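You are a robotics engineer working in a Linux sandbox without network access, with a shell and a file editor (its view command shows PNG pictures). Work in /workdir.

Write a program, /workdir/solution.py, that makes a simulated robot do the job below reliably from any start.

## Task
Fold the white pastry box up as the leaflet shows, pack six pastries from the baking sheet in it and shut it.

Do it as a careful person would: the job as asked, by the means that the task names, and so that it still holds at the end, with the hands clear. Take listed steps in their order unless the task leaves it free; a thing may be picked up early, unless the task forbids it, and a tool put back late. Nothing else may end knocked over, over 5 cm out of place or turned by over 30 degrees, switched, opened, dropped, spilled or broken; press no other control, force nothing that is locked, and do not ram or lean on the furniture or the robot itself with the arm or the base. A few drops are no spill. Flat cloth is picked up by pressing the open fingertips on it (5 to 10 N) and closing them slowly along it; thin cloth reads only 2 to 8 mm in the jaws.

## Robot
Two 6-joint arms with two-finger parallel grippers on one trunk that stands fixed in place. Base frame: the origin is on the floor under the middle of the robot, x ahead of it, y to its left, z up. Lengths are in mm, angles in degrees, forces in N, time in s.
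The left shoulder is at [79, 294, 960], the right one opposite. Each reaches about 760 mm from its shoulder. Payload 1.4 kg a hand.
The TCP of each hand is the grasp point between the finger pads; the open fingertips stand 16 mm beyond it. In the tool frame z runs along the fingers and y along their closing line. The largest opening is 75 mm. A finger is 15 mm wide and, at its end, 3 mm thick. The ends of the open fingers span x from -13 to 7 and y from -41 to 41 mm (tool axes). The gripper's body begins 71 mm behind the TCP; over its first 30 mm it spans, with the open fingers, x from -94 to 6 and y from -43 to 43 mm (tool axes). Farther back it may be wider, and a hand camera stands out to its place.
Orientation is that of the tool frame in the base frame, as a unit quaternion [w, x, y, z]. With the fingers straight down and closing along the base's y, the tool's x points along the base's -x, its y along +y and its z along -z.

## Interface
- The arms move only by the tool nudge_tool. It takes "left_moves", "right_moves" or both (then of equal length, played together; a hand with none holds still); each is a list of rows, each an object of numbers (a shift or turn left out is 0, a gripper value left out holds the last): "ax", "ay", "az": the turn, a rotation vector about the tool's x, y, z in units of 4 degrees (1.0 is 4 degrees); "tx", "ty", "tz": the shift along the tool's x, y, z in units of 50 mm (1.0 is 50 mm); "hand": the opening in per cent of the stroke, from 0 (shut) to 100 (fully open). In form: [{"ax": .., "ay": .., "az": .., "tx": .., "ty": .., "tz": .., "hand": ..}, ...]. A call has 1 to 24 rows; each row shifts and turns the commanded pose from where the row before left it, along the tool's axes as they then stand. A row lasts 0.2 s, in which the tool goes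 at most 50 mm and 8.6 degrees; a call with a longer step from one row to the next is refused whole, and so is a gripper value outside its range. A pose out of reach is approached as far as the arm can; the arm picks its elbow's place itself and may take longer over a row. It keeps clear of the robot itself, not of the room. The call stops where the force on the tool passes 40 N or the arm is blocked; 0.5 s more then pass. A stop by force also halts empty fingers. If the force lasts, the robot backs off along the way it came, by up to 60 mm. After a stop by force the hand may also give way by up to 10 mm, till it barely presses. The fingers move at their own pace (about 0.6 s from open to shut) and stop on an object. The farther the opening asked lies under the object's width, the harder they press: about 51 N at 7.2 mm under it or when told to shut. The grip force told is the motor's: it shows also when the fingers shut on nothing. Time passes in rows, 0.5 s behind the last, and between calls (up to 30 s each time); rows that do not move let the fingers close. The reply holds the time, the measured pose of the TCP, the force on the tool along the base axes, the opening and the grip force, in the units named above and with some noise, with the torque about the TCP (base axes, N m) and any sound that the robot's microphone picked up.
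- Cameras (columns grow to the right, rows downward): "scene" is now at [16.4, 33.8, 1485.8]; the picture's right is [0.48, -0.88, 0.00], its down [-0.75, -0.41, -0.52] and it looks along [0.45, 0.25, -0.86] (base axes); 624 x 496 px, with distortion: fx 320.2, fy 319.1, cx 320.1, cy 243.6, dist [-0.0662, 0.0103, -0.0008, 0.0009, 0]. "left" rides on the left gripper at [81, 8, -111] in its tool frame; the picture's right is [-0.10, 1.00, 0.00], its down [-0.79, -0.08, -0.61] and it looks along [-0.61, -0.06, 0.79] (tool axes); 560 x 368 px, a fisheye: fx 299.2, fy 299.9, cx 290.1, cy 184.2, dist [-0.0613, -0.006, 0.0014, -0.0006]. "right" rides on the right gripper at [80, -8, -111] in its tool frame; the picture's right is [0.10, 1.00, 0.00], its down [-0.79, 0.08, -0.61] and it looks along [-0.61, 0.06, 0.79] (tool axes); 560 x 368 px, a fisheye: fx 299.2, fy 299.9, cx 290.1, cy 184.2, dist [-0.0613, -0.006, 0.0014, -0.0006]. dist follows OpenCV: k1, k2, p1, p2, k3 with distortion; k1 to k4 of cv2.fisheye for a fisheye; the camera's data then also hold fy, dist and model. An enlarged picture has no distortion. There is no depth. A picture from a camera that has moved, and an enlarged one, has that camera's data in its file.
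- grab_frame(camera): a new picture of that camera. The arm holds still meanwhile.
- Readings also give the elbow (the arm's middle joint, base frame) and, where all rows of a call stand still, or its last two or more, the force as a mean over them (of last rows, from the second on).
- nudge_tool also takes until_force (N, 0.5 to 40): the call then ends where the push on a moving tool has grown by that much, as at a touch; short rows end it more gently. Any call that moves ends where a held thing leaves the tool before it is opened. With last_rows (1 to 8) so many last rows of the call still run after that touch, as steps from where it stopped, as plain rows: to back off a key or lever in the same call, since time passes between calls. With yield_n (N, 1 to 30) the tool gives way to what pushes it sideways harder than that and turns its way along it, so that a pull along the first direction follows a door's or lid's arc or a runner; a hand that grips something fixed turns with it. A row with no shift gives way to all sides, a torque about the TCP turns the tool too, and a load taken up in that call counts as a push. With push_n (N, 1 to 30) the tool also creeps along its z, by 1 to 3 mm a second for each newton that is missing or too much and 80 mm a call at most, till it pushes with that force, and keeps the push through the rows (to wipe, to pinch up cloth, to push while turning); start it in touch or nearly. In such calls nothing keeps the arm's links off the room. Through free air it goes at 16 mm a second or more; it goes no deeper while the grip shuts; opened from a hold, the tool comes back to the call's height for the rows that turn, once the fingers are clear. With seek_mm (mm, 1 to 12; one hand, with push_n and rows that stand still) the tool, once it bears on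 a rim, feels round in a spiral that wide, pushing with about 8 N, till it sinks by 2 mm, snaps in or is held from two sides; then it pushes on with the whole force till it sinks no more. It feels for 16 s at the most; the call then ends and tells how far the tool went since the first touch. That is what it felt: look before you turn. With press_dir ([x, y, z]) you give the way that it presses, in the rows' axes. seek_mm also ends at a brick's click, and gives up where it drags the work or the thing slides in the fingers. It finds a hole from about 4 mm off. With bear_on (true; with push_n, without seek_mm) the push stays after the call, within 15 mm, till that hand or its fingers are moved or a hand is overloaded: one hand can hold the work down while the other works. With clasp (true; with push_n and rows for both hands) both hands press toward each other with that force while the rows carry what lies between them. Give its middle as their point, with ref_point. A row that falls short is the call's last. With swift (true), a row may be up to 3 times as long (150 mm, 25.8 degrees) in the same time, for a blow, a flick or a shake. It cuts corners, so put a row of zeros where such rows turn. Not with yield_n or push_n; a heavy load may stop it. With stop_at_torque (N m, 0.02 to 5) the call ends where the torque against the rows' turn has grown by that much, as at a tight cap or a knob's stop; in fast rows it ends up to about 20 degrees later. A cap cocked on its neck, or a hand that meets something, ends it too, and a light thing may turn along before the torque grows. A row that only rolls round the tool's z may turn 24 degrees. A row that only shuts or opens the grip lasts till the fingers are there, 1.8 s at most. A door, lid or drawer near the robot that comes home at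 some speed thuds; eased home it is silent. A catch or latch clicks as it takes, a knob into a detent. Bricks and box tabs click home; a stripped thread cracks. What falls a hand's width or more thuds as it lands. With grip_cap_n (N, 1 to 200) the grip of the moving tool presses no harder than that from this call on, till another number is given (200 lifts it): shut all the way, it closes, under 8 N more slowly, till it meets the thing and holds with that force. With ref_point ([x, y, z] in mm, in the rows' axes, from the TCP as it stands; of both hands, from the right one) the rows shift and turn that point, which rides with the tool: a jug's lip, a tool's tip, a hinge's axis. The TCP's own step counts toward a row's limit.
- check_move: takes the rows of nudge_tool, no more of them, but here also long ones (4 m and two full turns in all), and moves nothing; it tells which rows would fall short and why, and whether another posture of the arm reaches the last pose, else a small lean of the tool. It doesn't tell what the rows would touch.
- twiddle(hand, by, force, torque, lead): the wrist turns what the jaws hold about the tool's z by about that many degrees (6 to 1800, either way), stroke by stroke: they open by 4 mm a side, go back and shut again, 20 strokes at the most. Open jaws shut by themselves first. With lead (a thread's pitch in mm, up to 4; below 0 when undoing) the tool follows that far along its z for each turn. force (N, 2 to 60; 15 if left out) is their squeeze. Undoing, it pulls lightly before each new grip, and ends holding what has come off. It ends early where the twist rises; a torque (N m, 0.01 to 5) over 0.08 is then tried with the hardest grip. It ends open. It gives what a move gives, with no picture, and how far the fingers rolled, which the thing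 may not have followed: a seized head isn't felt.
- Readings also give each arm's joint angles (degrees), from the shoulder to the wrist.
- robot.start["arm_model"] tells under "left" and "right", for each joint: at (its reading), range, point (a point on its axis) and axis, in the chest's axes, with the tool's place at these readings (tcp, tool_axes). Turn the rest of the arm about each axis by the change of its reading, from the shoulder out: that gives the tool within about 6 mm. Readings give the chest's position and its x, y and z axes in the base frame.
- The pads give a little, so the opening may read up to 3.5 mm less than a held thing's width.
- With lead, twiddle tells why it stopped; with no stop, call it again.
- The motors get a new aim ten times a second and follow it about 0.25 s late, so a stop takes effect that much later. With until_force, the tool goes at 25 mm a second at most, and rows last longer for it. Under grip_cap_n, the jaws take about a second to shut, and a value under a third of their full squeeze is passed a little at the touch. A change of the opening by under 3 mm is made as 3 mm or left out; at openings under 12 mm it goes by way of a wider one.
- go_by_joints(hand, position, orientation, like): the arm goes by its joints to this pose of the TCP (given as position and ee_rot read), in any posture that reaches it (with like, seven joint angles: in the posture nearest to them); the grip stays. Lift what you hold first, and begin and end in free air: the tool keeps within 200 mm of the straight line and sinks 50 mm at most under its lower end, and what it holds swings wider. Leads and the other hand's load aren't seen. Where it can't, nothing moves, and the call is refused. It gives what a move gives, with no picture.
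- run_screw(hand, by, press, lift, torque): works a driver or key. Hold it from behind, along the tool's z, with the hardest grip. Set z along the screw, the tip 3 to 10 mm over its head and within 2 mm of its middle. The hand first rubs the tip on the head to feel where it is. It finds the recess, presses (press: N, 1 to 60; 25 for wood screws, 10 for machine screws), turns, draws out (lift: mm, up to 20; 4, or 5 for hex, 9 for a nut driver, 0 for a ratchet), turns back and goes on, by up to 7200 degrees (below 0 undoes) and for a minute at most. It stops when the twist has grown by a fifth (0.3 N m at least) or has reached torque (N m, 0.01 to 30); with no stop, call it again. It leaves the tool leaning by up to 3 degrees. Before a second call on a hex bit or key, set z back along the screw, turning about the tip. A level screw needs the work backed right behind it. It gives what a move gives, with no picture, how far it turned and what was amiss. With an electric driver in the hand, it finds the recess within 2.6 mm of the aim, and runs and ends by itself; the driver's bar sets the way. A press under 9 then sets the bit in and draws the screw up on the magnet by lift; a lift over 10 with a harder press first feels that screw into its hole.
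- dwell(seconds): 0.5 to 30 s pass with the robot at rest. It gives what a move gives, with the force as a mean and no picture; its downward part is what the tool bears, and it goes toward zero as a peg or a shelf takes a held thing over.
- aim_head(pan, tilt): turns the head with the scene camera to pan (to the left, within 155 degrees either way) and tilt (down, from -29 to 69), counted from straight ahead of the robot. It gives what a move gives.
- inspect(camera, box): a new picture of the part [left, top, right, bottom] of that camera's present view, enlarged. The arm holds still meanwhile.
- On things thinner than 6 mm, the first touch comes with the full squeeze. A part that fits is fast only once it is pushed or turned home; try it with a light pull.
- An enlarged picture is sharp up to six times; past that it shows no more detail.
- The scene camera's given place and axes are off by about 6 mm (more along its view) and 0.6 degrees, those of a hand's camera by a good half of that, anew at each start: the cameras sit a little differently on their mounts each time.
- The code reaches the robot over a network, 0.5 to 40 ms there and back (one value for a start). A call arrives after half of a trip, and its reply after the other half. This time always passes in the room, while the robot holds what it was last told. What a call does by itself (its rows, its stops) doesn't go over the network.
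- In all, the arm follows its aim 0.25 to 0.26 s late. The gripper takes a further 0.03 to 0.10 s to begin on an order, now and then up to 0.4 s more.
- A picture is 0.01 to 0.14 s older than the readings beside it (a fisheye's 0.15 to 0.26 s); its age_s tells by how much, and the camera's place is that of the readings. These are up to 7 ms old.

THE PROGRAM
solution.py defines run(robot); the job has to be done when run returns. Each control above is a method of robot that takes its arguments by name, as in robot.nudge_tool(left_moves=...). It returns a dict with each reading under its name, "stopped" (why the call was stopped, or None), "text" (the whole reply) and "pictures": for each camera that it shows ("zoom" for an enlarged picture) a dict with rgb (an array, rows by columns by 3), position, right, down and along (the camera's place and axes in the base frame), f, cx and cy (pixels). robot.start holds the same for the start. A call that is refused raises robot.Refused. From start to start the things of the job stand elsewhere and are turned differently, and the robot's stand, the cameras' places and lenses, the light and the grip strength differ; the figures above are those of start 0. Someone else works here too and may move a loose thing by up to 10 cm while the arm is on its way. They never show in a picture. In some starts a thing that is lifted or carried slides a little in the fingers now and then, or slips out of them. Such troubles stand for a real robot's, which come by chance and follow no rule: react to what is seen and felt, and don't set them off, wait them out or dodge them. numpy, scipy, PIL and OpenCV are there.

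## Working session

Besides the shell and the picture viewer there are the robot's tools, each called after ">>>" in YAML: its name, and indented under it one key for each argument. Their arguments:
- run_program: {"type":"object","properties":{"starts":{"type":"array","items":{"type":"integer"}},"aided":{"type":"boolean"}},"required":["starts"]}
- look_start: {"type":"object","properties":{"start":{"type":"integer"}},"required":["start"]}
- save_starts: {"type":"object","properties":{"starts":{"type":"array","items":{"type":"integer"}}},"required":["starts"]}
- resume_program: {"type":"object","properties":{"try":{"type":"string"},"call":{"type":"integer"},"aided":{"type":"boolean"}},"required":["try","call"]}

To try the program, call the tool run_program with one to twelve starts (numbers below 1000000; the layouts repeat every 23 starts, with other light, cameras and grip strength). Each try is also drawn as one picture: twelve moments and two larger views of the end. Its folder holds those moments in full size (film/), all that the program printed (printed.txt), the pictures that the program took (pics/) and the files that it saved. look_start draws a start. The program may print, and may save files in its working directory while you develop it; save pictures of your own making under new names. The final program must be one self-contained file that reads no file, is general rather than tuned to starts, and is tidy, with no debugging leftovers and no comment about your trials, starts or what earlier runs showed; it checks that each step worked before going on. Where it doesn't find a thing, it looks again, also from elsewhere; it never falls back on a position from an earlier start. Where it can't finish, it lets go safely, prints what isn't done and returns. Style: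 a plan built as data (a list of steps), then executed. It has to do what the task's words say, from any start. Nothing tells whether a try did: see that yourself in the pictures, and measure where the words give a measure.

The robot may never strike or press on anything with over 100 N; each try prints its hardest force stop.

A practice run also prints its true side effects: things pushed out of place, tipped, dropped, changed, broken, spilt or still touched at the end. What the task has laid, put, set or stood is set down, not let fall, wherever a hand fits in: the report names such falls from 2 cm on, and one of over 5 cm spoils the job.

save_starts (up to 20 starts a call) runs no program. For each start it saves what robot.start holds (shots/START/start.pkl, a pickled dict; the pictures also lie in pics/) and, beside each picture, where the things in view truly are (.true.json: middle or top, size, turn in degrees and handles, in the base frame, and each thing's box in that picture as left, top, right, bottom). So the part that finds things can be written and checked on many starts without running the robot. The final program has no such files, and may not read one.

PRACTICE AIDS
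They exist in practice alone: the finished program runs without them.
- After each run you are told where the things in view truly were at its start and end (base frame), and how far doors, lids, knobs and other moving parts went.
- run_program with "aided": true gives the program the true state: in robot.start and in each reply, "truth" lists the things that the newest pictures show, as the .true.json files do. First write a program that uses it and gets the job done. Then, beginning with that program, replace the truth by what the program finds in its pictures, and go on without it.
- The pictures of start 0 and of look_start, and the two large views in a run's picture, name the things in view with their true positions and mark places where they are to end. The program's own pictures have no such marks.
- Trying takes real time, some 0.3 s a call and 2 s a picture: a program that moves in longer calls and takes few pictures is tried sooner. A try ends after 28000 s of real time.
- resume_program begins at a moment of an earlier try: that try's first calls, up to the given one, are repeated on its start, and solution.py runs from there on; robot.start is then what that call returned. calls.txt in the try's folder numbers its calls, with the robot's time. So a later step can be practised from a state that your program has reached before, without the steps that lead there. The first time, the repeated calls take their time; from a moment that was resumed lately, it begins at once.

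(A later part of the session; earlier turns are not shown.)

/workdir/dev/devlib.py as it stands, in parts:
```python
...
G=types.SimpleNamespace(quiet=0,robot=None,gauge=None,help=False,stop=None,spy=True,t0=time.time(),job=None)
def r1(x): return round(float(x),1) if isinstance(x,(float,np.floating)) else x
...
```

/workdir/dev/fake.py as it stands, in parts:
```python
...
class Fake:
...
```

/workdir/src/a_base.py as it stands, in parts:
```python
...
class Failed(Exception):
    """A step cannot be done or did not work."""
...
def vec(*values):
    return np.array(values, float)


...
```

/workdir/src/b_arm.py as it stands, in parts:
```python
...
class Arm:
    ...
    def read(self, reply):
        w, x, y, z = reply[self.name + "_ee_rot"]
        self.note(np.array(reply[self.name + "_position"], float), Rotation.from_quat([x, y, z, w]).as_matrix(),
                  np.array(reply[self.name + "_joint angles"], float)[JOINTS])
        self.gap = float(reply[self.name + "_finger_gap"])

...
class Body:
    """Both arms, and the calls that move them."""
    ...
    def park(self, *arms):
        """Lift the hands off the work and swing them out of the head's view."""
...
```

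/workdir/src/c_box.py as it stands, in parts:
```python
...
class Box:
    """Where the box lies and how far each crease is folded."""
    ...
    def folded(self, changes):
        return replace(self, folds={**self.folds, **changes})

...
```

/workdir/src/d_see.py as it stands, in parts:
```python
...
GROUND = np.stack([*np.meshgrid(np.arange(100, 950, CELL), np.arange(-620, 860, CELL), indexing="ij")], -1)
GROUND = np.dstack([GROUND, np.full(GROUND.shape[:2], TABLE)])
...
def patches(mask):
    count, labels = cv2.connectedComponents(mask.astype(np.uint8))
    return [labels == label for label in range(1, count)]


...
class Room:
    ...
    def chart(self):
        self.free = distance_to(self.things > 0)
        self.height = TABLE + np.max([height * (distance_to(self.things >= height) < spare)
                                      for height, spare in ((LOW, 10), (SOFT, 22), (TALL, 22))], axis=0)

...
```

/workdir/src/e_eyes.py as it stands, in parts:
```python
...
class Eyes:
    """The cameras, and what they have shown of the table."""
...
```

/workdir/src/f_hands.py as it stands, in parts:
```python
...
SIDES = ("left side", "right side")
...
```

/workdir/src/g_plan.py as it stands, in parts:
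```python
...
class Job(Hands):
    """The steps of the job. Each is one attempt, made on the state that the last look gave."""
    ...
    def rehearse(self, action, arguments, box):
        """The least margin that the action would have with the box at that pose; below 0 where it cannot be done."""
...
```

```bash
cd /workdir; cat src/d_see.py
```

```text
# ---------------------------------------------------------------- cameras

@dataclass
class View:
    """A picture with its camera's place and axes (columns: right, down, along)."""
    lens: dict
    place: np.ndarray
    axes: np.ndarray
    hidden: np.ndarray = None       # pixels where the robot itself may show

    @classmethod
    def of(cls, picture):
        axes = np.column_stack([picture["right"], picture["down"], picture["along"]])
        return cls(picture, np.array(picture["position"], float), Rotation.from_matrix(axes).as_matrix())

    @property
    def rgb(self):
        return self.lens["rgb"]

    def moved(self, change):
        return replace(self, place=self.place + change[:3], axes=turn(change[3:]) @ self.axes)

    def onto(self, points, height):
        """Where the rays through the points meet the level at that height."""
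        rays = points - self.place
        return self.place + rays * (height - self.place[2]) / rays[..., 2:]

    def pixels(self, points):
        lens, local = self.lens, (np.asarray(points, float) - self.place) @ self.axes
        depth = np.maximum(local[..., 2], 1.0)
        x, y = local[..., 0] / depth, local[..., 1] / depth
        if lens.get("model") == "fisheye":
            radius = np.maximum(np.hypot(local[..., 0], local[..., 1]), 1e-9)
            angle = np.minimum(np.arctan2(radius, local[..., 2]), 1.6)
            scale = angle * (1 + sum(k * angle ** (2 * i + 2) for i, k in enumerate(lens["dist"]))) / radius
            x, y = local[..., 0] * scale, local[..., 1] * scale
        elif lens.get("model") == "radial":
            k1, k2, p1, p2, k3 = lens["dist"]
            square = x * x + y * y
            gain = 1 + k1 * square + k2 * square ** 2 + k3 * square ** 3
            x, y = (x * gain + 2 * p1 * x * y + p2 * (square + 2 * x * x),
                    y * gain + 2 * p2 * x * y + p1 * (square + 2 * y * y))
        return np.stack([lens["f"] * x + lens["cx"], lens.get("fy", lens["f"]) * y + lens["cy"]], -1)


def sample(image, pixels, outside=None):
    columns, rows = np.ascontiguousarray(np.moveaxis(pixels, -1, 0), np.float32)
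    if outside is None:
        return cv2.remap(image, columns, rows, cv2.INTER_LINEAR, borderMode=cv2.BORDER_REPLICATE)
    return cv2.remap(image, columns, rows, cv2.INTER_NEAREST, borderValue=outside)


def hand_parts(gap):
    """Corners of convex pieces that enclose the gripper, in the tool frame."""
    finger = [(6, 0, 16), (-5, 0, 16), (6, 2.5, 16), (-5, 2.5, 16), (6, 0, -12), (6, 6, -12), (-28, 6, -12), (-28, 0, -12)]
    root = finger[4:] + [(6, 25, -55), (6, 0, -65), (-65, 25, -52), (-90, 25, -65), (-90, 0, -65), (6, 25, -65)]
    parts = [(np.array(part, float) + vec(0, gap / 2, 0)) * vec(1, side, 1) for side in (1, -1) for part in (finger, root)]
    return parts + [np.array([(x, y, z) for x in (-94, 8) for y in (-45, 45) for z in (-64, -100)], float)]


def arm_parts(arm):
    """Corners of convex pieces that enclose the whole arm, in the base frame."""
    tcp, axes, joints, _ = arm.chain(arm.true_angles())
    ball = unit(np.array([corner for corner in product((-1, 0, 1), repeat=3) if np.abs(corner).sum() % 2], float))
    links = [np.vstack([joints[i] + radius * ball, joints[i + 1] + radius * ball]) for i, radius in enumerate((75, 80, 85, 65, 60))]
    mount = np.vstack([arm.camera[0] + 32 * ball, vec(-20, 0, -160) + 14 * ball])
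    return links + [part @ axes.T + tcp for part in hand_parts(arm.gap) + [BULK[BULK[:, 0] < 10], mount]]


def filled(corners):
    first, second = np.triu_indices(len(corners), 1)
    return np.vstack([corners] + [corners[first] * t + corners[second] * (1 - t) for t in (0.25, 0.5, 0.75)])


def paint(view, parts, grow):
    mask = np.zeros(view.rgb.shape[:2], np.uint8)
    for corners in parts:
        pixels = np.clip(view.pixels(filled(corners)), -4000, 4000)
        cv2.fillConvexPoly(mask, cv2.convexHull(pixels.round().astype(np.int32)), 1)
    return cv2.dilate(mask, np.ones((2 * grow + 1, 2 * grow + 1), np.uint8))


def colours(view):
    """Maps that shadows hardly change: tint (blue against red) and lack of green; and the brightness."""
    red, green, blue = np.moveaxis(np.log(cv2.GaussianBlur(view.rgb.astype(np.float32), (0, 0), 0.7) + 8), -1, 0)
    return blue - red, 0.62 * red + 0.38 * blue - green, blue


# ---------------------------------------------------------------- the table, seen from above

CELL = 4.0
GROUND = np.stack([*np.meshgrid(np.arange(100, 950, CELL), np.arange(-620, 860, CELL), indexing="ij")], -1)
GROUND = np.dstack([GROUND, np.full(GROUND.shape[:2], TABLE)])
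UNDER_PLATE = 192.0                 # the robot's plate hides the table up to here
LOW, SOFT, TALL = 26, 120, 250      # heights of the baking sheet with its pastries, of cloth, and of anything else


def lookup(grid, points):
    cells = ((points[..., :2] - GROUND[0, 0, :2]) / CELL).round().astype(int)
    return grid[np.clip(cells[..., 0], 0, grid.shape[0] - 1), np.clip(cells[..., 1], 0, grid.shape[1] - 1)]


def distance_to(mask):
    return CELL * np.minimum(cv2.distanceTransform((~mask).astype(np.uint8), cv2.DIST_L2, 5), 999)


def opened(mask, radius):
    return distance_to(distance_to(~mask) > radius) <= radius


def patches(mask):
    count, labels = cv2.connectedComponents(mask.astype(np.uint8))
    return [labels == label for label in range(1, count)]


def from_above(view):
    """The colour maps over the table's plane, and where the picture shows it."""
    pixels = view.pixels(GROUND)
    return [sample(image, pixels) for image in colours(view)], (sample(view.hidden, pixels, 1) == 0) & (GROUND[..., 0] > UNDER_PLATE)


def silhouette(view, box):
    """The part of the table that the box hides from the camera."""
    mask = np.zeros(GROUND.shape[:2], np.uint8)
    for name, panel in PANELS.items():
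        cells = (view.onto(box.on(name, lifted(panel.outline, CARD / 2)), TABLE) - GROUND[0, 0])[:, 1::-1] / CELL
        cv2.fillPoly(mask, [(cells * 8).round().astype(np.int32)], 1, shift=3)
    return mask > 0


class Room:
    """The table top and what else stands on it."""

    def __init__(self, view):
        (tint, red, light), seen = from_above(view)
        ahead = seen & (np.abs(GROUND[..., :2] - (540, 200)) < (220, 330)).all(-1)
        self.tint = np.percentile(tint[ahead], 28)
        wood = seen & (np.abs(tint - self.tint) < 0.17)
        self.red, self.light = np.median(red[wood & ahead]), np.median(light[wood & ahead])
        wood = opened(wood & (light > self.light - 0.35), 24)
        top = np.any([patch for patch in patches(wood) if (patch & ahead).any()], axis=0)
        corners = cv2.boxPoints(cv2.minAreaRect(np.argwhere(top)[:, ::-1].astype(np.int32)))
        self.inside = distance_to(cv2.fillConvexPoly(np.zeros(top.shape, np.uint8), corners.round().astype(np.int32), 1) == 0)
        self.things = np.zeros(top.shape)
        self.chart()

    def chart(self):
        self.free = distance_to(self.things > 0)
        self.height = TABLE + np.max([height * (distance_to(self.things >= height) < spare)
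                                      for height, spare in ((LOW, 10), (SOFT, 22), (TALL, 22))], axis=0)

    def update(self, view, box):
        """Note the things that the picture shows beside the box."""
        (tint, red, light), seen = from_above(view)
        seen &= distance_to(silhouette(view, box)) > 9
        cloth = opened(seen & (red > self.red + 0.15), 8)
        other = seen & (self.inside > 14) & (np.abs(tint - self.tint) > 0.2) & (distance_to(cloth) > 12)
        things = SOFT * cloth
        for patch in patches(opened(~opened(~other, 6), 8)):
            if self.inside[patch].max() > 45:
                bright = (patch & (light > self.light)).sum() * CELL ** 2 > 6000
                things[patch] = TALL if bright else LOW
        self.things = np.where(seen, things, self.things)
        self.chart()

    def bare(self, points):
        """Which points of the table's plane are bare wood."""
        return (lookup(self.inside, points) > 5) & (lookup(self.free, points) > 5) & (points[..., 0] > UNDER_PLATE)

    def spare(self, points):
        """How far the points are above the things on the table."""
        return (points[:, 2] - lookup(self.height, points)).min()

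    def leeway(self, box, poses):
        """How far the box would stay from the other things and from falling off the table at each pose (x, y, yaw)."""
        rim = box.local(np.vstack([box.on(name, lifted(edge_samples(panel.outline, 14)[0], 0)) for name, panel in PANELS.items()]))
        poses = np.asarray(poses, float)
        spots = (rim[:, 0] + 1j * rim[:, 1]) * np.exp(1j * np.radians(poses[:, 2:])) + poses[:, :1] + 1j * poses[:, 1:2]
        return np.minimum(lookup(self.free, np.dstack([spots.real, spots.imag])).min(1), lookup(self.inside, poses) - 45)

    def route(self, box, goal):
        """Poses in short steps that lead the box to the goal, by a detour where that keeps it off the other things."""
        def leg(first, last):
            count = 1 + int(first.apart(last) / 30)
            return [first.toward(last, share) for share in np.arange(1, count + 1) / count]

        def cost(poses):
            leeway = self.leeway(box, [(pose.x, pose.y, pose.yaw) for pose in poses])
            return sum(a.apart(b) for a, b in zip([box] + poses, poses)) + 12 * np.maximum(16 - leeway, 0).sum()

        half = box.toward(goal, 0.5).yaw
        detours = [replace(box, x=x, y=y, yaw=yaw) for x, y, yaw in
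                   product((370, 420, 470), range(150, 451, 60), (box.yaw, half, goal.yaw, half + 180))]
        return min([leg(box, goal)] + [leg(box, via) + leg(via, goal) for via in detours], key=cost)

    def search(self, view, box, turns, radius):
        """The poses within that radius of the box at which its silhouette fits the picture best."""
        (tint, _, light), seen = from_above(view)
        card = np.where((tint > self.tint + 0.2) & (light > self.light - 0.45), 1, -1) * (seen & (self.inside > 0))
        near = np.linalg.norm(GROUND[..., :2] - (box.x, box.y), axis=-1) < radius
        centre = np.array(card.shape) // 2
        found = []
        for angle in turns:
            model = Box(*GROUND[(*centre,)][:2], box.yaw + angle, box.folds)
            mask = silhouette(view.moved(vec(model.x - box.x, model.y - box.y, 0, 0, 0, 0)), model)
            ring = ~mask & (distance_to(mask) < 18)
            fit = cv2.filter2D(card.astype(np.float32), -1, mask / mask.sum() - ring / ring.sum(), borderType=cv2.BORDER_CONSTANT)
            cell = np.unravel_index(np.argmax(np.where(near, fit, -9)), fit.shape)
            found.append((fit[cell], Box(*GROUND[cell][:2], wrap(model.yaw), box.folds)))
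        poses = []
        for _, pose in sorted(found, key=lambda item: -item[0]):
            if all(pose.apart(other) > 35 for other in poses):
                poses.append(pose)
        return poses[:3]


# ---------------------------------------------------------------- fitting the box's edges to a picture

def card_map(view):
    """An image in which the white card is high, and the table and the card's brown cut faces are low."""
    tint, _, light = colours(view)
    return tint + 0.3 * light


class Edges:
    """The edges of the box at which a camera sees white card give way to the table or to a cut face."""

    def __init__(self, view, box, room, names=NAMES):
        axes, shifts = box.placements()
        eyes = np.einsum("pji,pj->pi", axes, view.place - shifts)

        def nearest_card(points, skip):
            """The share of the way to each point at which its ray meets the first panel."""
            rays = np.einsum("pji,nj->npi", axes, points - view.place)
            share = (CARD / 2 - eyes[:, 2]) / (rays[..., 2] + 1e-9)
            hits = np.dstack([eyes[:, :2] + share[..., None] * rays[..., :2], np.ones(share.shape)])
            met = (np.einsum("npi,pki->npk", hits, BOUNDS).max(-1) < 0) & (np.arange(len(axes)) != skip)
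            return np.where(met, share, np.inf).min(1)

        chosen = np.isin(EDGE_PANEL, [NAMES.index(name) for name in names])
        panel, normal, cut = EDGE_PANEL[chosen], EDGE_NORMAL[chosen], EDGE_CUT[chosen]
        face = np.sign(eyes[panel, 2:] - CARD / 2) * Z
        local = EDGE_POINT[chosen] + (Z + face) * CARD / 2
        sight = unit(eyes[panel] - local)
        width = CARD * np.maximum((sight * normal).sum(1), 0)
        brown = cut & (width > 1.1)
        side = unit(cross(cross(Z, normal), sight))
        side *= np.sign((side * (normal - face * brown[:, None])).sum(1, keepdims=True))
        self.panel, self.local = panel, local
        points, beyond = self.place(axes, shifts), self.place(axes, shifts, side * (width[:, None] + 3))
        distance = np.linalg.norm(points - view.place, axis=1)
        visible = (nearest_card(points, panel[:, None]) - 1) * distance > -3.5
        backed = np.isfinite(nearest_card(beyond, -1))
        framed = ~backed & room.bare(view.onto(beyond, TABLE)) & (np.abs(sight[:, 2]) > 0.08)
        near, far = visible & (brown | framed), visible & brown & backed
        self.panel = np.r_[panel[near], panel[far]]
        self.local = np.vstack([local[near], (local - face * CARD)[far]])
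        tangent = cross(Z, np.vstack([normal[near], normal[far]]))
        self.pixels = view.pixels(self.place(axes, shifts))
        along = view.pixels(self.place(axes, shifts, tangent)) - self.pixels
        outward = view.pixels(self.place(axes, shifts, np.vstack([side[near], -side[far]]))) - self.pixels
        across = unit(np.stack([-along[:, 1], along[:, 0]], -1) + 1e-9)
        self.across = across * np.sign((outward * across).sum(1, keepdims=True))
        keep = sample(view.hidden, np.vstack([self.pixels, vec(0, 0)])[None], 1)[0, :-1] == 0
        self.panel, self.local, self.pixels, self.across = (part[keep] for part in (self.panel, self.local, self.pixels, self.across))

    def place(self, axes, shifts, offset=0.0):
        return np.einsum("nij,nj->ni", axes[self.panel], self.local + offset) + shifts[self.panel]

    def evidence(self, image):
        """Positive for each point that lies on a step of the image, negative for each that does not."""
        if not len(self.panel):
            return np.zeros(0)
        inner, outer = sample(image, np.stack([self.pixels - 1.5 * self.across, self.pixels + 1.5 * self.across]))
        return np.clip((inner - outer) / 0.25, 0, 1) - 0.35

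    def steps(self, image, hidden, reach):
        """How far along its normal each point's step lies, and whether there is one."""
        offsets = np.arange(-reach - 1, reach + 1.01, 0.5)
        line = self.pixels[:, None] + offsets[None, :, None] * self.across[:, None]
        beside = np.stack([-self.across[:, 1], self.across[:, 0]], -1)[:, None]
        profile = sum(sample(image, line + k * beside) for k in (-1.5, 0, 1.5)) / 3
        drop = np.minimum(profile[:, :-4] - profile[:, 4:], 0.6) * (sample(hidden, line, 1)[:, 2:-2] == 0)
        offsets, index = offsets[2:-2], np.arange(len(line))
        best = np.clip(np.argmax(drop * np.exp(-0.5 * (offsets / reach) ** 2), 1), 1, len(offsets) - 2)
        before, peak, after = drop[index, best - 1], drop[index, best], drop[index, best + 1]
        fraction = np.clip((before - after) / (2 * np.minimum(before - 2 * peak + after, -1e-6)), -1, 1)
        return offsets[best] + 0.5 * fraction, peak > 0.09


@dataclass
class Fit:
    view: View
    box: Box
    information: np.ndarray
    matched: int
    expected: int

    def good(self, least=60):
        return self.matched >= max(least, 0.62 * self.expected)


def fit_edges(room, place, spread, reaches):
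    """Fit values with that spread about 0, where place(values) gives the view and the box that they stand for."""
    values, prior = np.zeros(len(spread)), np.asarray(spread, float) ** -2
    image = card_map(place(values)[0])
    for reach in reaches:
        view, box = place(values)
        edges = Edges(view, box, room)
        if len(edges.panel) < 10:
            return Fit(view, box, np.diag(prior), 0, 0)

        def outward(trial):
            seen, shape = place(trial)
            return ((seen.pixels(edges.place(*shape.placements())) - edges.pixels) * edges.across).sum(1)

        offsets, found = edges.steps(image, view.hidden, reach)
        slopes = np.stack([outward(values + 0.01 * e) / 0.01 for e in np.eye(len(values))], 1)[found]
        offsets, change = offsets[found], np.zeros(len(values))
        for scale in reach / vec(2, 4, 6, 8):
            weights = (1 + ((offsets - slopes @ change) / max(scale, 0.6)) ** 2) ** -1.5 / max(scale, 0.7) ** 2 / 3
            information = slopes.T @ (slopes * weights[:, None]) + np.diag(prior)
            change = np.linalg.solve(information, slopes.T @ (weights * offsets) - values * prior)
        values = values + change
    return Fit(*place(values), information, int((np.abs(offsets - slopes @ change) < 1.3).sum()), len(found))


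def fit_view(room, view, box, spread):
    """Where the camera must be for the box to show as it does."""
    return fit_edges(room, lambda values: (view.moved(values), box), spread, (28, 20, 14, 9, 5, 3, 2, 2))


def fit_box(room, view, box, loose, reaches):
    """The pose of the box, and the folds that `loose` gives a spread for."""
    def place(values):
        return view, box.moved(values).folded({name: box.fold(name) + change for name, change in zip(loose, values[3:])})
    return fit_edges(room, place, [12, 12, 4, *loose.values()], reaches)


def scan_fold(room, view, box, name, low, high):
    """The angle between those at which the panel's edges fit the picture best; in doubt, the one expected."""
    image, names = card_map(view), family(name)
    crease = box.crease(name)
    length = max(np.linalg.norm(cross(box.on(member, FACES[member]) - crease.origin, crease.axis), axis=1).max() for member in names)
    angles = np.arange(low, high, 80 / length)
    scores = [Edges(view, box.folded({name: angle}), room, names).evidence(image).sum() for angle in angles]
    return angles[np.argmax(scores - 0.04 * np.abs(angles - box.fold(name)))]
```

```bash
cd /workdir; cat src/e_eyes.py dev/devlib.py dev/fake.py dev/off.py dev/v17.py
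```

```text
# ---------------------------------------------------------------- pastries

PASTRY_RADIUS, PASTRY_HEIGHT = 22.0, 19.0
SHEET_FLOOR = TABLE + 4


def find_pastries(view, middle, reach, cell):
    """Middles of the round, golden things within reach of a point, with the tint of each."""
    steps = np.arange(-reach, reach + cell, cell)
    level = SHEET_FLOOR + PASTRY_HEIGHT / 2
    grid = np.dstack([*np.meshgrid(middle[0] + steps, middle[1] + steps, indexing="ij"), np.full((len(steps),) * 2, level)])
    pixels = view.pixels(grid)
    tint, red, _ = (sample(image, pixels) for image in colours(view))
    seen = (sample(view.hidden, pixels, 1) == 0).astype(np.float32)
    offsets = np.arange(-int(36 / cell), int(36 / cell) + 1) * cell
    radius = np.hypot(offsets, offsets[:, None])

    def mean(image, shape):
        shape = shape.astype(np.float32) / shape.sum()
        share = cv2.filter2D(seen, -1, shape, borderType=cv2.BORDER_CONSTANT)
        return np.where(share > 0.4, cv2.filter2D(image * seen, -1, shape, borderType=cv2.BORDER_CONSTANT) / (share + 1e-6), np.nan)

    disc, ring = radius < 17, (radius > 27) & (radius < 35)
    core = mean(tint, disc)
    contrast = np.nan_to_num((mean(tint, ring) - core) * (mean(red, disc) < np.median(red) + 0.2)) * seen
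    found = []
    while contrast.max() > 0.25:
        peak = np.unravel_index(np.argmax(contrast), contrast.shape)
        away = np.linalg.norm(grid - grid[peak], axis=-1)
        dough = np.argwhere((away < 29) & (tint < core[peak] + 0.4 * contrast[peak]) & (seen > 0))
        found.append((grid[0, 0] + cell * np.r_[(dough.mean(0)), 0], core[peak]))
        contrast[away < 36] = 0
    return found


# ---------------------------------------------------------------- measuring the arms' errors

@dataclass
class HandShot:
    """A hand camera's picture with what is needed to place it once the arm's errors are known."""
    arm: Arm
    angles: np.ndarray
    read: View

    def view(self, offset, mount):
        tcp, axes = self.arm.chain(self.angles + offset)[:2]
        place, frame = self.arm.camera
        return replace(self.read, place=tcp + axes @ (place + mount[:3]), axes=axes @ turn(mount[3:]) @ frame)


def viewpoints(arm, box, count=8):
    """Widely differing poses from which the hand's camera sees the flat blank, in a short order."""
    random, found = np.random.default_rng(1), []
    for _ in range(2500):
        seen = box.at(random.uniform(-60, 60), random.uniform(-110, 110), 0)
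        axes = downward(arm.bearing(seen) + random.uniform(-75, 75), random.uniform(-20, 30), random.uniform(-50, 50))
        along = axes @ arm.camera[1][:, 2]
        aim = Aim(seen - along * random.uniform(220, 330) + axes @ (TIP - arm.camera[0]), axes, STROKE)
        hull = aim.hull()
        if along[2] < -0.55 and hull[:, 2].min() > TABLE + 55 and hull[:, 0].min() > 200 and arm.room.spare(hull) > 25:
            angles = arm.angles_for(aim, None, 12)
            found += [(aim, angles[0])] if angles else []
        if len(found) == 80:
            break
    if len(found) < count:
        raise Failed(f"the {arm.name} hand cannot look at the blank")
    angles = np.array([q for _, q in found])
    picked = [np.argmin(np.linalg.norm(angles - angles.mean(0), axis=1))]
    while len(picked) < count:
        picked.append(np.argmax(np.linalg.norm(angles[:, None] - angles[picked], axis=-1).min(1)))
    order = [picked.pop(0)]
    while picked:
        order.append(picked.pop(np.argmin(np.abs(angles[picked] - angles[order[-1]]).max(1))))
    return [found[index][0] for index in order]


def fit_arms(arms, sightings, box):
    """Joint offsets and camera mounts, and the blank's true pose, from views that were fitted with the blank at `box`."""
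    spread = np.r_[np.tile([1, 0.8, 0.8, 2, 1.5, 2, 3, 3, 3, 0.3, 0.3, 0.3], 2), 15, 15, 2]
    roots = [np.linalg.cholesky(np.linalg.inv(np.linalg.inv(fit.information) + np.diag([0.6] * 3 + [0.15] * 3) ** 2)).T
             for _, fit in sightings]

    def split(values):
        return {arm: (values[12 * i:12 * i + 6], values[12 * i + 6:12 * i + 12]) for i, arm in enumerate(arms)}, box.moved(values[24:])

    def misfit(values):
        errors, true_box = split(values)
        parts = [values / spread]
        for (shot, fit), root in zip(sightings, roots):
            view = shot.view(*errors[shot.arm])
            shift = box.at(true_box.local(view.place)) - fit.view.place
            parts.append(root @ np.r_[shift, turn_of(box.axes @ true_box.axes.T @ view.axes @ fit.view.axes.T)])
        return np.concatenate(parts)

    result = least_squares(misfit, np.zeros(len(spread)), x_scale=spread, loss="soft_l1", f_scale=2.0, max_nfev=12)
    log('  arms rms', np.sqrt(np.mean(result.fun[len(spread):] ** 2)), 'n', len(sightings), result.x[:6], result.x[12:18], result.x[24:])  #D
    return split(result.x)


# ---------------------------------------------------------------- looking

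HEAD_POSES = [(14, 58), (30, 58), (-5, 58), (14, 45), (14, 68)]
HEAD_ERROR = [10, 10, 8, 0.7, 0.7, 1.2]


class Eyes:
    """The cameras, and what they have shown of the table."""

    def __init__(self, body):
        self.body = body
        self.error = np.zeros(6)        # what the head camera's given pose is off by
        self.room = self.wide = None

    def placed(self, picture):
        view = View.of(picture).moved(self.error)
        view.hidden = paint(view, [part for arm in self.body.arms for part in arm_parts(arm)], 2)
        return view

    def overview(self):
        self.wide = self.placed(self.body.robot.grab_frame(camera="scene")["pictures"]["scene"])
        return self.wide

    def close_up(self, box):
        pixels = self.wide.pixels(np.vstack([box.on(name, FACES[name]) for name in PANELS]))
        size = vec(*self.wide.rgb.shape[1::-1])
        half = size * min(0.5, ((np.ptp(pixels, axis=0) / 2 + 12) / size).max())
        middle = np.clip((pixels.min(0) + pixels.max(0)) / 2, half, size - half)
        corners = [int(value) for value in (*(middle - half), *(middle + half))]
        return self.placed(self.body.robot.inspect(camera="scene", box=corners)["pictures"]["zoom"])

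    def hand_shot(self, arm):
        view = View.of(self.body.robot.grab_frame(camera=arm.name)["pictures"][arm.name])
        axes = view.axes @ arm.camera[1].T
        tcp = view.place - axes @ arm.camera[0]
        view.hidden = paint(view, [part @ axes.T + tcp for part in hand_parts(arm.gap)], 9)
        arm.note(tcp, axes, arm.q)
        return HandShot(arm, arm.true_angles() - arm.offset, view)

    def chart(self, box):
        self.room = Room(self.overview())
        self.room.update(self.wide, box)
        for arm in self.body.arms:
            arm.room = self.room

    def survey(self):
        """Find the flat blank, wherever it lies."""
        for pan, tilt in HEAD_POSES:
            self.body.take(self.body.robot.aim_head(pan=pan, tilt=tilt))
            room = Room(self.overview())
            for pose in room.search(self.wide, Box(430, 200, 0), np.arange(0, 360, 5), 400)[:2]:
                view = self.close_up(pose)
                box = fit_box(room, view, pose, {}, (14, 9, 5, 3)).box
                if fit_view(room, view, box, HEAD_ERROR).good(120):
                    self.chart(box)
                    return box
        raise Failed("the blank is not to be seen")

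    def lies_still(self, box):
        fit = fit_box(self.room, self.close_up(box), box, {}, (14, 9, 5, 3))
        return fit.box.apart(box) < 2 and fit_view(self.room, fit.view, box, HEAD_ERROR).good(120)

    def calibrate(self, box):
        """Look at the flat blank from both hands, and bring the arms and the head's camera into one frame by it."""
        body, sightings = self.body, []
        for arm in body.arms:
            good = []
            for aim in viewpoints(arm, box):
                body.travel({arm: aim}, rest=1)
                shot = self.hand_shot(arm)
                fit = fit_view(self.room, shot.view(arm.offset, arm.mount), box, [10, 10, 10, 3, 3, 3])
                log('  ', arm.name, fit.matched, fit.expected, fit.view.place - shot.read.place)  #D
                good += [(shot, fit)] if fit.good(80) else []
            body.park(arm)
            if len(good) < 4 or not self.lies_still(box):
                raise Failed(f"the {arm.name} hand did not see the blank where it lay")
            sightings += good
        errors, true_box = fit_arms(body.arms, sightings, box)
        for arm in body.arms:
            arm.offset, arm.mount = errors[arm]
            arm.aim = Aim(*arm.pose(), arm.gap)
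        view = self.close_up(box)
        change = true_box.axes @ box.axes.T
        view = replace(view, place=true_box.at(box.local(view.place)), axes=change @ view.axes)
        fit, given = fit_view(self.room, view, true_box, HEAD_ERROR), View.of(view.lens)
        self.error = np.r_[fit.view.place - given.place, turn_of(fit.view.axes @ given.axes.T)]
        log('  head', self.error, fit.matched, fit.expected)  #D
        self.chart(true_box)
        return true_box

    def measure(self, view, box, doubts):
        """Fit the box to the picture; `doubts` gives the range of each fold that may have changed."""
        box = fit_box(self.room, view, box, {}, (12, 8, 5)).box
        for name in filter(doubts.get, NAMES):
            box = box.folded({name: scan_fold(self.room, view, box, name, *doubts[name])})
        loose = {name: 4 if name in doubts else 1.5 for name in NAMES if name in doubts or box.fold(name)}
        return fit_box(self.room, view, box, loose, (5, 3, 2, 2))

    def find(self, box, doubts):
        """The box as it now is, looked for near its last pose first and then all over the table."""
        anything = {**{name: (max(angle - 30, -3), angle + 30) for name, angle in box.folds.items() if angle}, **doubts}
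        for turns, radius, unsure in ((np.arange(-30, 31, 6), 160, doubts), (np.arange(0, 360, 5), 400, anything)):
            poses = self.room.search(self.overview(), box, turns, radius)
            starts = [box, poses[0]] if poses[0].apart(box) < 40 else poses[:1]
            view = self.close_up(starts[0])
            fit = max((self.measure(view, start, unsure) for start in starts), key=lambda fit: fit.matched)
            self.quality = fit.matched, fit.expected  #D
            if fit.good():
                self.room.update(self.wide, fit.box)
                return fit.box
        raise Failed("the box is not to be seen")

    def glance(self, box, doubts):
        """The box as far as it shows past the hands, or None where it is not as expected."""
        fit = self.measure(self.close_up(box), box, doubts)
        self.quality = fit.matched, fit.expected  #D
        if fit.expected < 50:
            return box
        return fit.box if fit.matched > 0.5 * fit.expected and fit.box.apart(box) < 8 else None

    def pastries(self):
        """The pastries that the last overview shows."""
        found = find_pastries(self.wide, (450, 50), 520, CELL / 2)
        return [place for place, tint in found if tint < self.room.tint - 0.12 and lookup(self.room.inside, place) > 10]

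    def pastry_near(self, arm, place):
        """The pastry in front of the hand, as its camera sees it."""
        found = [seen for seen, _ in find_pastries(self.hand_shot(arm).view(arm.offset, arm.mount), place, 70, 1.0)]
        nearest = min(found, key=lambda seen: np.linalg.norm(seen - place), default=None)
        if nearest is None or np.linalg.norm((nearest - place)[:2]) > 18:
            raise Failed("the pastry is no longer there")
        return vec(*nearest[:2], place[2])


class Foresight:
    """Stands in for the eyes in a rehearsal: everything is as expected."""

    def __init__(self, room):
        self.room = room

    def glance(self, box, doubts):
        return box

    def pastry_near(self, arm, place):
        return place

# ---- development helpers
import pickle, os, json, time, sys, types, traceback
DRY=os.getcwd().startswith('/tmp/dry')
np.set_printoptions(precision=1,suppress=True,linewidth=220)
_m=types.ModuleType('sol'); sys.modules['sol']=_m
for _k,_v in list(globals().items()):
    if isinstance(_v,type) and _k in 'Aim Arm Body Box Crease View Room Eyes Job Hands Grasp Fit HandShot'.split(): _v.__module__='sol'; setattr(_m,_k,_v)
G=types.SimpleNamespace(quiet=0,robot=None,gauge=None,help=False,stop=None,spy=True,t0=time.time(),job=None)
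def r1(x): return round(float(x),1) if isinstance(x,(float,np.floating)) else x
def log(*a):
    if not G.quiet:
        with open('log.txt','a') as f: f.write(' '.join(str(r1(x)) for x in a).replace('np.float64','').replace('np.int64','')+'\n')
short=lambda k:''.join(w[0] for w in k.split())
def records(d,name='looks.pkl'):
    with open(d+'/'+name,'rb') as f:
        while True:
            try: r=pickle.load(f)
            except EOFError: return
            r['lens']['rgb']=cv2.imdecode(r.pop('png'),1); yield r
class Counted:
    def __init__(s,robot,n=0): s._r=robot; s.n=n; s.start=robot.start; s.Refused=robot.Refused; s.truth={}; s.pastries=[]; s.note(robot.start); s.t=robot.start['time_s']
    def note(s,r):
        s.fresh={}
        for t in r.get('truth') or []:
            n=t['name']; n=n[17:] if n.startswith('white pastry box ') else n
            s.truth[n]=t; s.fresh[n]=t
        s.seen=[t for t in r.get('truth') or [] if t['name']=='pastry']
    def __getattr__(s,k):
        f=getattr(s._r,k)
        def g(**kw):
            s.n+=1; r=f(**kw); s.t=r.get('time_s',s.t)
            if r.get('pictures'): s.note(r)
            return r
        return g
def exact_box(things):
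    t=things['white pastry box']; v=vec(t['centre'][0],t['centre'][1],t['yaw']); folds={k:h['now'] for k,h in things.items() if 'now' in h and k in PANELS}
    def res(p):
        b=Box(*p,folds); r=[*(p-v)]
        for k,h in G.robot.fresh.items():
            if k in PANELS and 'pivot' in h and PANELS[k].parent=='base': r+=list((np.array(h['pivot'])-b.crease(k).origin)[:2])
        return r
    return Box(*least_squares(res,v).x,folds)
def aided(): return not DRY and 'white pastry box' in G.robot.truth
def true_box():
    t=exact_box(G.robot.truth); cal,true=G.gauge; p=cal.at(true.local(vec(t.x,t.y,TABLE)))
    return Box(p[0],p[1],wrap(t.yaw+cal.yaw-true.yaw),t.folds)
def true_pastries(): return [G.gauge[0].at(G.gauge[1].local(np.array(t['centre']))) for t in G.robot.seen]
def keep(eyes,view,kind,**k):
    with open('looks.pkl','ab') as f:
        pickle.dump(dict(n=G.robot.n,kind=kind,lens={a:b for a,b in view.lens.items() if a!='rgb'},png=cv2.imencode('.png',view.rgb)[1],place=view.place,axes=view.axes,hidden=cv2.imencode('.png',view.hidden)[1],
            room=(cv2.imencode('.png',np.minimum(eyes.room.inside,255).astype(np.uint8))[1],cv2.imencode('.png',eyes.room.things.astype(np.uint8))[1],eyes.room.tint,eyes.room.red,eyes.room.light),
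            truth=true_box() if aided() and G.gauge else None,fresh=list(G.robot.fresh),pastries=true_pastries() if aided() and G.gauge else None,**k),f)
def unkeep(r):
    room=Room.__new__(Room); i,t,room.tint,room.red,room.light=r['room']; room.inside=cv2.imdecode(i,0).astype(float); room.things=cv2.imdecode(t,0).astype(float); room.chart()
    eyes=Eyes(None); eyes.room=room
    return eyes,View(r['lens'],r['place'],r['axes'],cv2.imdecode(r['hidden'],0))
def spy(job,names):
    if G.quiet or not G.spy or not aided(): return ''
    v=job.eyes.close_up(job.box); keep(job.eyes,v,'spy',prior=job.box); t=true_box(); f=G.robot.fresh
    return ' '.join(f"{short(k)}{'' if k in f else '?'}={t.fold(k):.0f}" for k in PANELS if short(k) in names.split())+(f" tilt {f['white pastry box']['tilt']}" if f.get('white pastry box',{}).get('tilt') else '')
def _wrap(cls,name):
    def deco(f):
        old=getattr(cls,name); setattr(cls,name,lambda s,*a,**k:f(old,s,*a,**k))
    return deco
@_wrap(Job,'rehearse')
def _(old,s,*a):
    G.quiet+=1
    try: return old(s,*a)
    finally: G.quiet-=1
@_wrap(Eyes,'close_up')
def _(old,s,box): G.zoom=old(s,box); return G.zoom
@_wrap(Eyes,'calibrate')
def _(old,s,box):
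    b=old(s,box)
    if aided(): G.gauge=(b,exact_box(G.robot.truth)); log('  gauge',vec(b.x-G.gauge[1].x,b.y-G.gauge[1].y,wrap(b.yaw-G.gauge[1].yaw)))
    log(f'[{G.robot.n} {G.robot.t:.0f}s] blank',vec(b.x,b.y,b.yaw)); return b
@_wrap(Eyes,'hand_shot')
def _(old,s,arm):
    shot=old(s,arm)
    if not DRY: keep(s,shot.view(arm.offset,arm.mount),'hand')
    return shot
@_wrap(Eyes,'find')
def _(old,s,box,doubts):
    try: b=old(s,box,doubts)
    except Failed:
        if not(G.help and aided()): keep(s,G.zoom,'find',prior=box,doubts=doubts,got=None); raise
        b=None
    keep(s,s.wide,'wide',prior=box); keep(s,G.zoom,'find',prior=box,doubts=doubts,got=b)
    line=f'[{G.robot.n} {G.robot.t:.0f}s] q{s.quality[0]}/{s.quality[1]}'
    if b: line+=f' {vec(b.x,b.y,b.yaw)} '+' '.join(f'{short(k)}={b.fold(k):.0f}' for k in NAMES if k in doubts or abs(b.fold(k)-box.fold(k))>3)
    if aided():
        t=true_box(); bad=b is None
        if b:
            e={k:b.fold(k)-t.fold(k) for k in G.robot.fresh if k in PANELS}; bad=b.apart(t)>8 or any(abs(v)>(12 if k in ROLLED else 6) for k,v in e.items())
            line+=f' | err {vec(b.x-t.x,b.y-t.y,wrap(b.yaw-t.yaw))} '+' '.join(f'{short(k)}{v:+.0f}' for k,v in e.items() if abs(v)>2.5)
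        if bad: line+=' WRONG '+' '.join(f'{short(k)}={v:.0f}' for k,v in t.folds.items() if abs(v)>2)
        if bad and G.help: b=replace(t,folds={k:v for k,v in t.folds.items() if abs(v)>1})
    log(line); return b
@_wrap(Eyes,'glance')
def _(old,s,box,doubts):
    b=old(s,box,doubts); keep(s,G.zoom,'glance',prior=box,doubts=doubts,got=b); t=true_box() if aided() else None
    if b is None or 'lid' in doubts: log('  glance',s.quality,b and vec(b.x-box.x,b.y-box.y,b.yaw-box.yaw,b.fold('back wall'),b.fold('lid')),'true',t and vec(t.x-box.x,t.y-box.y,wrap(t.yaw-box.yaw),t.fold('back wall'),t.fold('lid')))
    if G.help and t:
        if 'lid' in doubts: s.hand_shot(s.body.right)
        return t if t.apart(box)<9 else None
    return b
@_wrap(Eyes,'pastry_near')
def _(old,s,arm,place):
    p=old(s,arm,place); t=min(true_pastries(),key=lambda t:np.linalg.norm(t-p),default=None) if aided() else None
    log('    hand sees',(p-place)[:2],'' if t is None else ('true',t-place)); return p
def checkpoint(job,number):
    b=job.body; r,rep,w=b.robot,b.reply,job.eyes.wide; b.robot=None; b.reply={'text':'','stopped':None}
    pickle.dump((job,G.gauge,r.n,r.truth),open(f'ck_{number}.pkl','wb')); b.robot,b.reply=r,rep
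def run(robot,resume=None):
    G.robot=robot=Counted(robot); first=0; steps=plan()
    if resume:
        job,G.gauge,robot.n,robot.truth=pickle.load(open(resume,'rb')); job.body.robot=robot; job.body.reply=robot.start; first=int(resume.split('_')[-1][:-4])
    else: body=Body(robot); job=Job(body,Eyes(body))
    G.job=job
    try:
        for number,step in list(enumerate(steps))[first:G.stop]:
            if not DRY: checkpoint(job,number)
            log(f'== {number} {step.text} (call {robot.n})')
            if not carry_out(job,step): log('NOT DONE',step.text); print('Not done:',step.text); break
        else: log('ALL DONE'); print('all done')
    except Exception: log(traceback.format_exc()); raise
    log(f'end {robot.t:.0f}s real {time.time()-G.t0:.0f}s')
import pickle,numpy as np,json,sys,os,time,glob,functools
from scipy.spatial.transform import Rotation as Ro
from scipy.spatial import cKDTree
@functools.lru_cache(200)
def _hp(gap):
    P=[]
    for z in np.arange(16,-72,-7.):
        x0=np.interp(-z,[-16,12,58,71],[-5,-28,-85,-90]); t=np.interp(-z,[-16,12,55],[2.5,6,25])
        P+=[(x,sd*(gap/2+y),z) for x in np.linspace(x0,6,7) for y in(0,t) for sd in(1,-1)]
    P+=[(x,y,z) for x in np.linspace(-94,6,8) for y in np.linspace(-45,45,7) for z in(-71,-90,-110,-135)]
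    P+=[(-44+45*np.cos(a),45*np.sin(a),z) for a in np.arange(0,6.28,.4) for z in np.arange(-140,-300,-15.)]
    P+=[(88+x,y,-120+z) for x in(-18,0,18) for y in(-25,0,25) for z in(-18,0,18)]+[(x,0,-160+x/2.2) for x in range(0,80,10)]
    return np.array(P,float)
def hand_points(gap): return _hp(round(gap))
class Fake:
    "ideal kinematic robot, to try the rows offline"
    class Refused(Exception): pass
    room=None
    def __init__(s,n):
        s.start=pickle.load(open(f'/workdir/shots/{n}/start.pkl','rb')); s.calls=0; s.rows=0
        s.things=[t for f in sorted(glob.glob(f'/workdir/shots/{n}/pics/000_*.true.json')) for t in json.load(open(f))['things']]
        s.r=dict(s.start,stopped=None,text=''); s.P={}
        for h in('left','right'):
            w,x,y,z=s.r[h+'_ee_rot']; s.P[h]=[np.array(s.r[h+'_position'],float),Ro.from_quat([x,y,z,w]).as_matrix()]
    def nudge_tool(s,**kw):
        s.calls+=1; n=0; track={}
        for h in('left','right'):
            p,R=s.P[h]; rows=kw.get(h+'_moves',[]); track[h]=[(p,R)]; n=max(n,len(rows)); assert len(rows)<=24
            for r in rows:
                t=np.array([r.get(k,0) for k in('tx','ty','tz')])*50.; a=np.array([r.get(k,0) for k in('ax','ay','az')])*4.
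                assert np.linalg.norm(t)<=50 and np.linalg.norm(a)<=8.6,(t,a)
                p=p+R@t; R=R@Ro.from_rotvec(np.radians(a)).as_matrix()
                if 'hand' in r: s.r[h+'_finger_gap']=max(2.5,r['hand']*.75)
                track[h].append((p,R))
            s.P[h]=[p,R]; x,y,z,w=Ro.from_matrix(R).as_quat(); s.r[h+'_position']=p; s.r[h+'_ee_rot']=[w,x,y,z]
        worst=[1e9]*3
        for i in range(1,n+1):
            pts={}
            for h in track:
                p,R=track[h][min(i,len(track[h])-1)]; pts[h]=hand_points(s.r[h+'_finger_gap'])@R.T+p; P=pts[h]; B=P[hand_points(0)[:,2]<-30]
                worst[1]=min(worst[1],s.room.spare(B) if s.room else 99); worst[2]=min(worst[2],np.maximum(P[:,0]-150,P[:,2]-895).min())
            if np.linalg.norm(pts['left'].mean(0)-pts['right'].mean(0))<450: worst[0]=min(worst[0],cKDTree(pts['left']).query(pts['right'],distance_upper_bound=30)[0].min())
        if worst[0]<22 or worst[1]<4 or worst[2]<12:
            with open('log.txt','a') as f: f.write(f'  !! call {s.calls}: hands {worst[0]:.0f} table {worst[1]:.0f} plate {worst[2]:.0f}\n')
        s.rows+=n; s.r['time_s']+=.5+.2*n
        return dict(s.r,pictures={})
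    def dwell(s,seconds): s.r['time_s']+=seconds; return dict(s.r,pictures={})
    def aim_head(s,**k): return dict(s.r,pictures={})
if __name__=='__main__':
    src=open('/workdir/solution.py').read()
    for S in map(int,sys.argv[1:]):
        os.makedirs(f'/tmp/dry{S}',exist_ok=True); os.chdir(f'/tmp/dry{S}'); open('log.txt','w')
        exec(src[:src.index('# ---- launch')] if '# ---- launch' in src else src)
        def _read(self,reply):
            w,x,y,z=reply[self.name+'_ee_rot']; self.note(np.array(reply[self.name+'_position'],float),Rotation.from_quat([x,y,z,w]).as_matrix(),self.told if hasattr(self,'told') else np.array(reply[self.name+'_joint angles'],float)[JOINTS]); self.gap=float(reply[self.name+'_finger_gap'])
        Arm.read=_read
        _rf=Arm.row_for
        Arm.row_for=lambda self,q,torque,gap,_rf=_rf:_rf(self,q,torque*0,gap)
        Body.grips=lambda *a:True
        f=Fake(S); B=[t for t in f.things if t['name']=='white pastry box'][0]; blank=Box(*B['centre'][:2],B['yaw'])
        P=[np.array(c) for c in {tuple(t['centre']) for t in f.things if t['name']=='pastry'}]
        d=f'/workdir/runs/059_start{S}'; body0=Body(f)
        if os.path.exists(d):
            r=next(records(d,'data.pkl')); v=View.of(r['lens'])
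            for a,(q,g) in zip(body0.arms,r['arms']): a.true_angles=lambda q=q:q
        else: v=View.of(f.start['pictures']['scene'])
        v.hidden=paint(v,[p for a in body0.arms for p in arm_parts(a)],3); room=Room(v)
        seen=room.search(v,blank,np.arange(-3,4,1.5),40)[0]; v=v.moved(vec(blank.x-seen.x,blank.y-seen.y,0,0,0,0)); room=Room(v); room.update(v,blank); f.room=room
        for p in P: room.things[np.linalg.norm(GROUND[...,:2]-p[:2],axis=-1)<50]=LOW
        room.chart()
        def survey(s):
            s.room=room
            for a in s.body.arms: a.room=room
            return blank
        def calibrate(s,box):
            for a in s.body.arms:
                for aim in viewpoints(a,box): s.body.travel({a:aim})
                s.body.park(a)
            return box
        def find(s,box,doubts):
            log(f'[{f.calls} {f.r["time_s"]:.0f}s]',vec(box.x,box.y,box.yaw),'leeway',room.leeway(box,[(box.x,box.y,box.yaw)])[0]); j=G.job
            j.pastries[:]=[p for p in j.pastries]; return box
        inside=[]
        Eyes.survey,Eyes.calibrate,Eyes.find=survey,calibrate,find
        Eyes.glance=lambda s,b,d:b; Eyes.pastry_near=lambda s,a,p:p; Eyes.pastries=lambda s:P+[G.job.box.at(p) for p in inside]
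        def moved(s,a,b,old=Hands.move_pastry):
            old(s,a,b)
            if not G.quiet: P[:]=[p for p in P if p is not a]; inside.append(s.box.local(b))
        Hands.move_pastry=moved
        def carried(s,goal,old=Hands.carry_toward):
            R=room.route(s.box,goal); log('  route',len(R),'leeway',room.leeway(s.box,[(p.x,p.y,p.yaw) for p in R]).min()); old(s,goal)
        Hands.carry_toward=carried
        t=time.time(); run(f); L=open('log.txt').read()
        print(S,'pastries',len(P)+len(inside),'DONE' if 'ALL DONE' in L else 'NOT',f.calls,'calls',round(f.r['time_s']),'s; cpu',round(time.time()-t),'failed',L.count('FAILED'),'!!',L.count('!!'),'carries',L.count('route'),flush=True)
"offline: the program's parts with an ideal robot"
import sys,os,glob
sys.path.insert(0,'/workdir/dev')
from fake import Fake
os.makedirs('/tmp/dry',exist_ok=True); os.chdir('/tmp/dry')
for f in sorted(glob.glob('/workdir/src/[a-z]_*.py'))+['/workdir/dev/devlib.py']: exec(compile(open(f).read(),f,'exec'))
def offline(n=20): return Body(Fake(n))
exec(open('/workdir/dev/off.py').read())
G.quiet=1
tiles=[]
for S in range(23):
    f=Fake(S); body=Body(f); B=[t for t in f.things if t['name']=='white pastry box'][0]; blank=Box(*B['centre'][:2],B['yaw'])
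    v=View.of(f.start['pictures']['scene']); v.hidden=paint(v,[p for a in body.arms for p in arm_parts(a)],3); room=Room(v)
    seen=room.search(v,blank,np.arange(-3,4,1.5),40)[0]; v=v.moved(vec(blank.x-seen.x,blank.y-seen.y,0,0,0,0)); room=Room(v); room.update(v,blank)
    im=sample(v.rgb,v.pixels(GROUND)).copy(); seen=from_above(v)[1]; im[~seen]//=2
    for m,c in((room.inside>0,(0,255,0)),(room.things==LOW,(255,255,0)),(room.things==SOFT,(255,0,255)),(room.things==TALL,(0,0,255)),(silhouette(v,blank),(0,255,255))):
        im[m&(distance_to(~m)<5)]=c
    im=im[::-1,::-1].copy(); cv2.putText(im,str(S),(4,18),0,.6,(255,255,0),2); tiles.append(im)
    room.things*=0; room.chart(); eyes=Eyes(body); eyes.room=room; job=Job(body,eyes); job.box=blank
    for a in body.arms: a.room=room
    body.park(*body.arms)
    print(S,[[r1(job.rehearse(Job.lever,(n,),blank.folded({n:a}))) for a in(0,11)] for n in SIDES],end=' | ')
tiles+=[tiles[0]*0]*2
cv2.imwrite('/tmp/m.png',np.vstack([np.hstack(tiles[i:i+5]) for i in range(0,25,5)])[...,::-1])
```

```bash
cd /workdir; ls; ls old old/* dev | head -150; grep -il "drag" old/* old/*/* dev/* 2>/dev/null | head -20
```

```text
dev
old
pics
runs
shots
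solution.py
src
start0
survey.py
old/devlib1.py

dev:
calfit.pkl
devlib.py
e1.py
e2.py
e3.py
f1.py
f10.py
f11.py
f12.py
f13.py
f14.py
f2.py
f3.py
f4.py
f5.py
f6.py
f7.py
f8.py
f9.py
fake.py
lg
lib0.py
mk
mont.py
off.py
v1.py
v10.py
v11.py
v12.py
v13.py
v14.py
v15.py
v16.py
v17.py
v2.py
v3.py
v4.py
v5.py
v6.py
v7.py
v8.py
v9.py
vis0.py
x1.py
x2.py
x3.py
x4.py
x5.py
x6.py
x7.py
xc.py
xr.py

old:
devlib1.py
src1

old/src1:
a_base.py
b_arm.py
c_box.py
d_see.py
e_fold.py
```

```bash
cd /workdir; python3 - <<'E'
import re
p='src/d_see.py'; s=open(p).read()
s=s.replace("""        top = np.any([patch for patch in patches(wood) if (patch & ahead).any()], axis=0)
        corners =""","""        top = np.any([patch for patch in patches(wood) if (patch & ahead).any()], axis=0)
        if not top.any():
            raise Failed("the table is not to be seen")
        corners =""")
open(p,'w').write(s)
E
cat > dev/v18.py <<'E'
exec(open('/workdir/dev/off.py').read())
G.quiet=1
# why the lever is out of reach: empty, endless table
class Open(Room):
    def __init__(s):
        s.inside=np.full(GROUND.shape[:2],200.); s.things=np.zeros(GROUND.shape[:2]); s.chart()
room=Open()
for S in range(23):
    f=Fake(S); body=Body(f); B=[t for t in f.things if t['name']=='white pastry box'][0]; blank=Box(*B['centre'][:2],B['yaw'])
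    eyes=Eyes(body); eyes.room=room; job=Job(body,eyes); job.box=blank
    for a in body.arms: a.room=room
    body.park(*body.arms)
    print(S,vec(blank.x,blank.y,blank.yaw),[[r1(job.rehearse(Job.lever,(n,),blank.folded({n:a}))) for a in(0,11)] for n in SIDES], body.left.points[0])
E
OMP_NUM_THREADS=1 python3 dev/v18.py
```

```text
0 [ 367.  307. -106.] [[12.0, 12.0], [12.0, 12.0]] [ 60. 300. 919.]
1 [489. 294. -13.] [[12.0, 3.3], [-1.0, -1.0]] [ 60.2 300.3 919.1]
2 [544. 107. -20.] [[-1.0, -1.0], [-1.0, -1.0]] [ 60.1 299.9 919.1]
3 [463. 219.  22.] [[12.0, 11.2], [11.1, 12.0]] [ 60.1 299.9 919.2]
4 [ 400.  278. -105.] [[12.0, 12.0], [12.0, 12.0]] [ 59.9 300.  919.2]
5 [417. 296. -68.] [[12.0, 12.0], [12.0, 12.0]] [ 60.  300.1 919. ]
6 [434. 279. -34.] [[12.0, 12.0], [12.0, 12.0]] [ 60.2 300.1 919.2]
7 [329. 216.  -8.] [[-1.0, -1.0], [12.0, 12.0]] [ 60.1 299.9 919.1]
8 [460. 289.  -4.] [[12.0, 7.6], [-1.0, 8.7]] [ 60.1 300.  919.1]
9 [436.  98. -72.] [[12.0, 12.0], [-1.0, 9.7]] [ 59.8 300.1 919. ]
10 [ 436.  281. -111.] [[12.0, 12.0], [12.0, 12.0]] [ 60.2 300.  919.3]
11 [518. 181. 147.] [[-1.0, -1.0], [10.5, -1.0]] [ 60.  300.  919.3]
12 [441. 244. -89.] [[12.0, 12.0], [12.0, 12.0]] [ 60.1 300.1 919.1]
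13 [ 395.  290. -132.] [[12.0, 12.0], [12.0, 12.0]] [ 60.4 299.9 919.1]
14 [467. 156. -84.] [[12.0, 12.0], [12.0, 12.0]] [ 60.1 300.1 919.3]
15 [499. 205.  -6.] [[11.6, -1.0], [-1.0, -1.0]] [ 60.1 300.  919.2]
16 [399. 241. -72.] [[12.0, 12.0], [12.0, 12.0]] [ 60.  300.  919.1]
17 [288. 134. -90.] [[12.0, 12.0], [12.0, 12.0]] [ 60.2 299.9 919. ]
18 [461. 198.  18.] [[12.0, 10.3], [12.0, 11.9]] [ 60.2 300.  919.1]
19 [400. 205. -28.] [[12.0, 12.0], [12.0, 12.0]] [ 60.1 300.  919.1]
20 [400. 192. -70.] [[12.0, 12.0], [12.0, 12.0]] [ 60.1 300.  919.2]
21 [483. 147. -30.] [[12.0, -1.0], [-1.0, -1.0]] [ 60.  300.2 919.1]
22 [436. 131.  33.] [[12.0, 12.0], [12.0, 12.0]] [ 60.1 300.  919.1]
```

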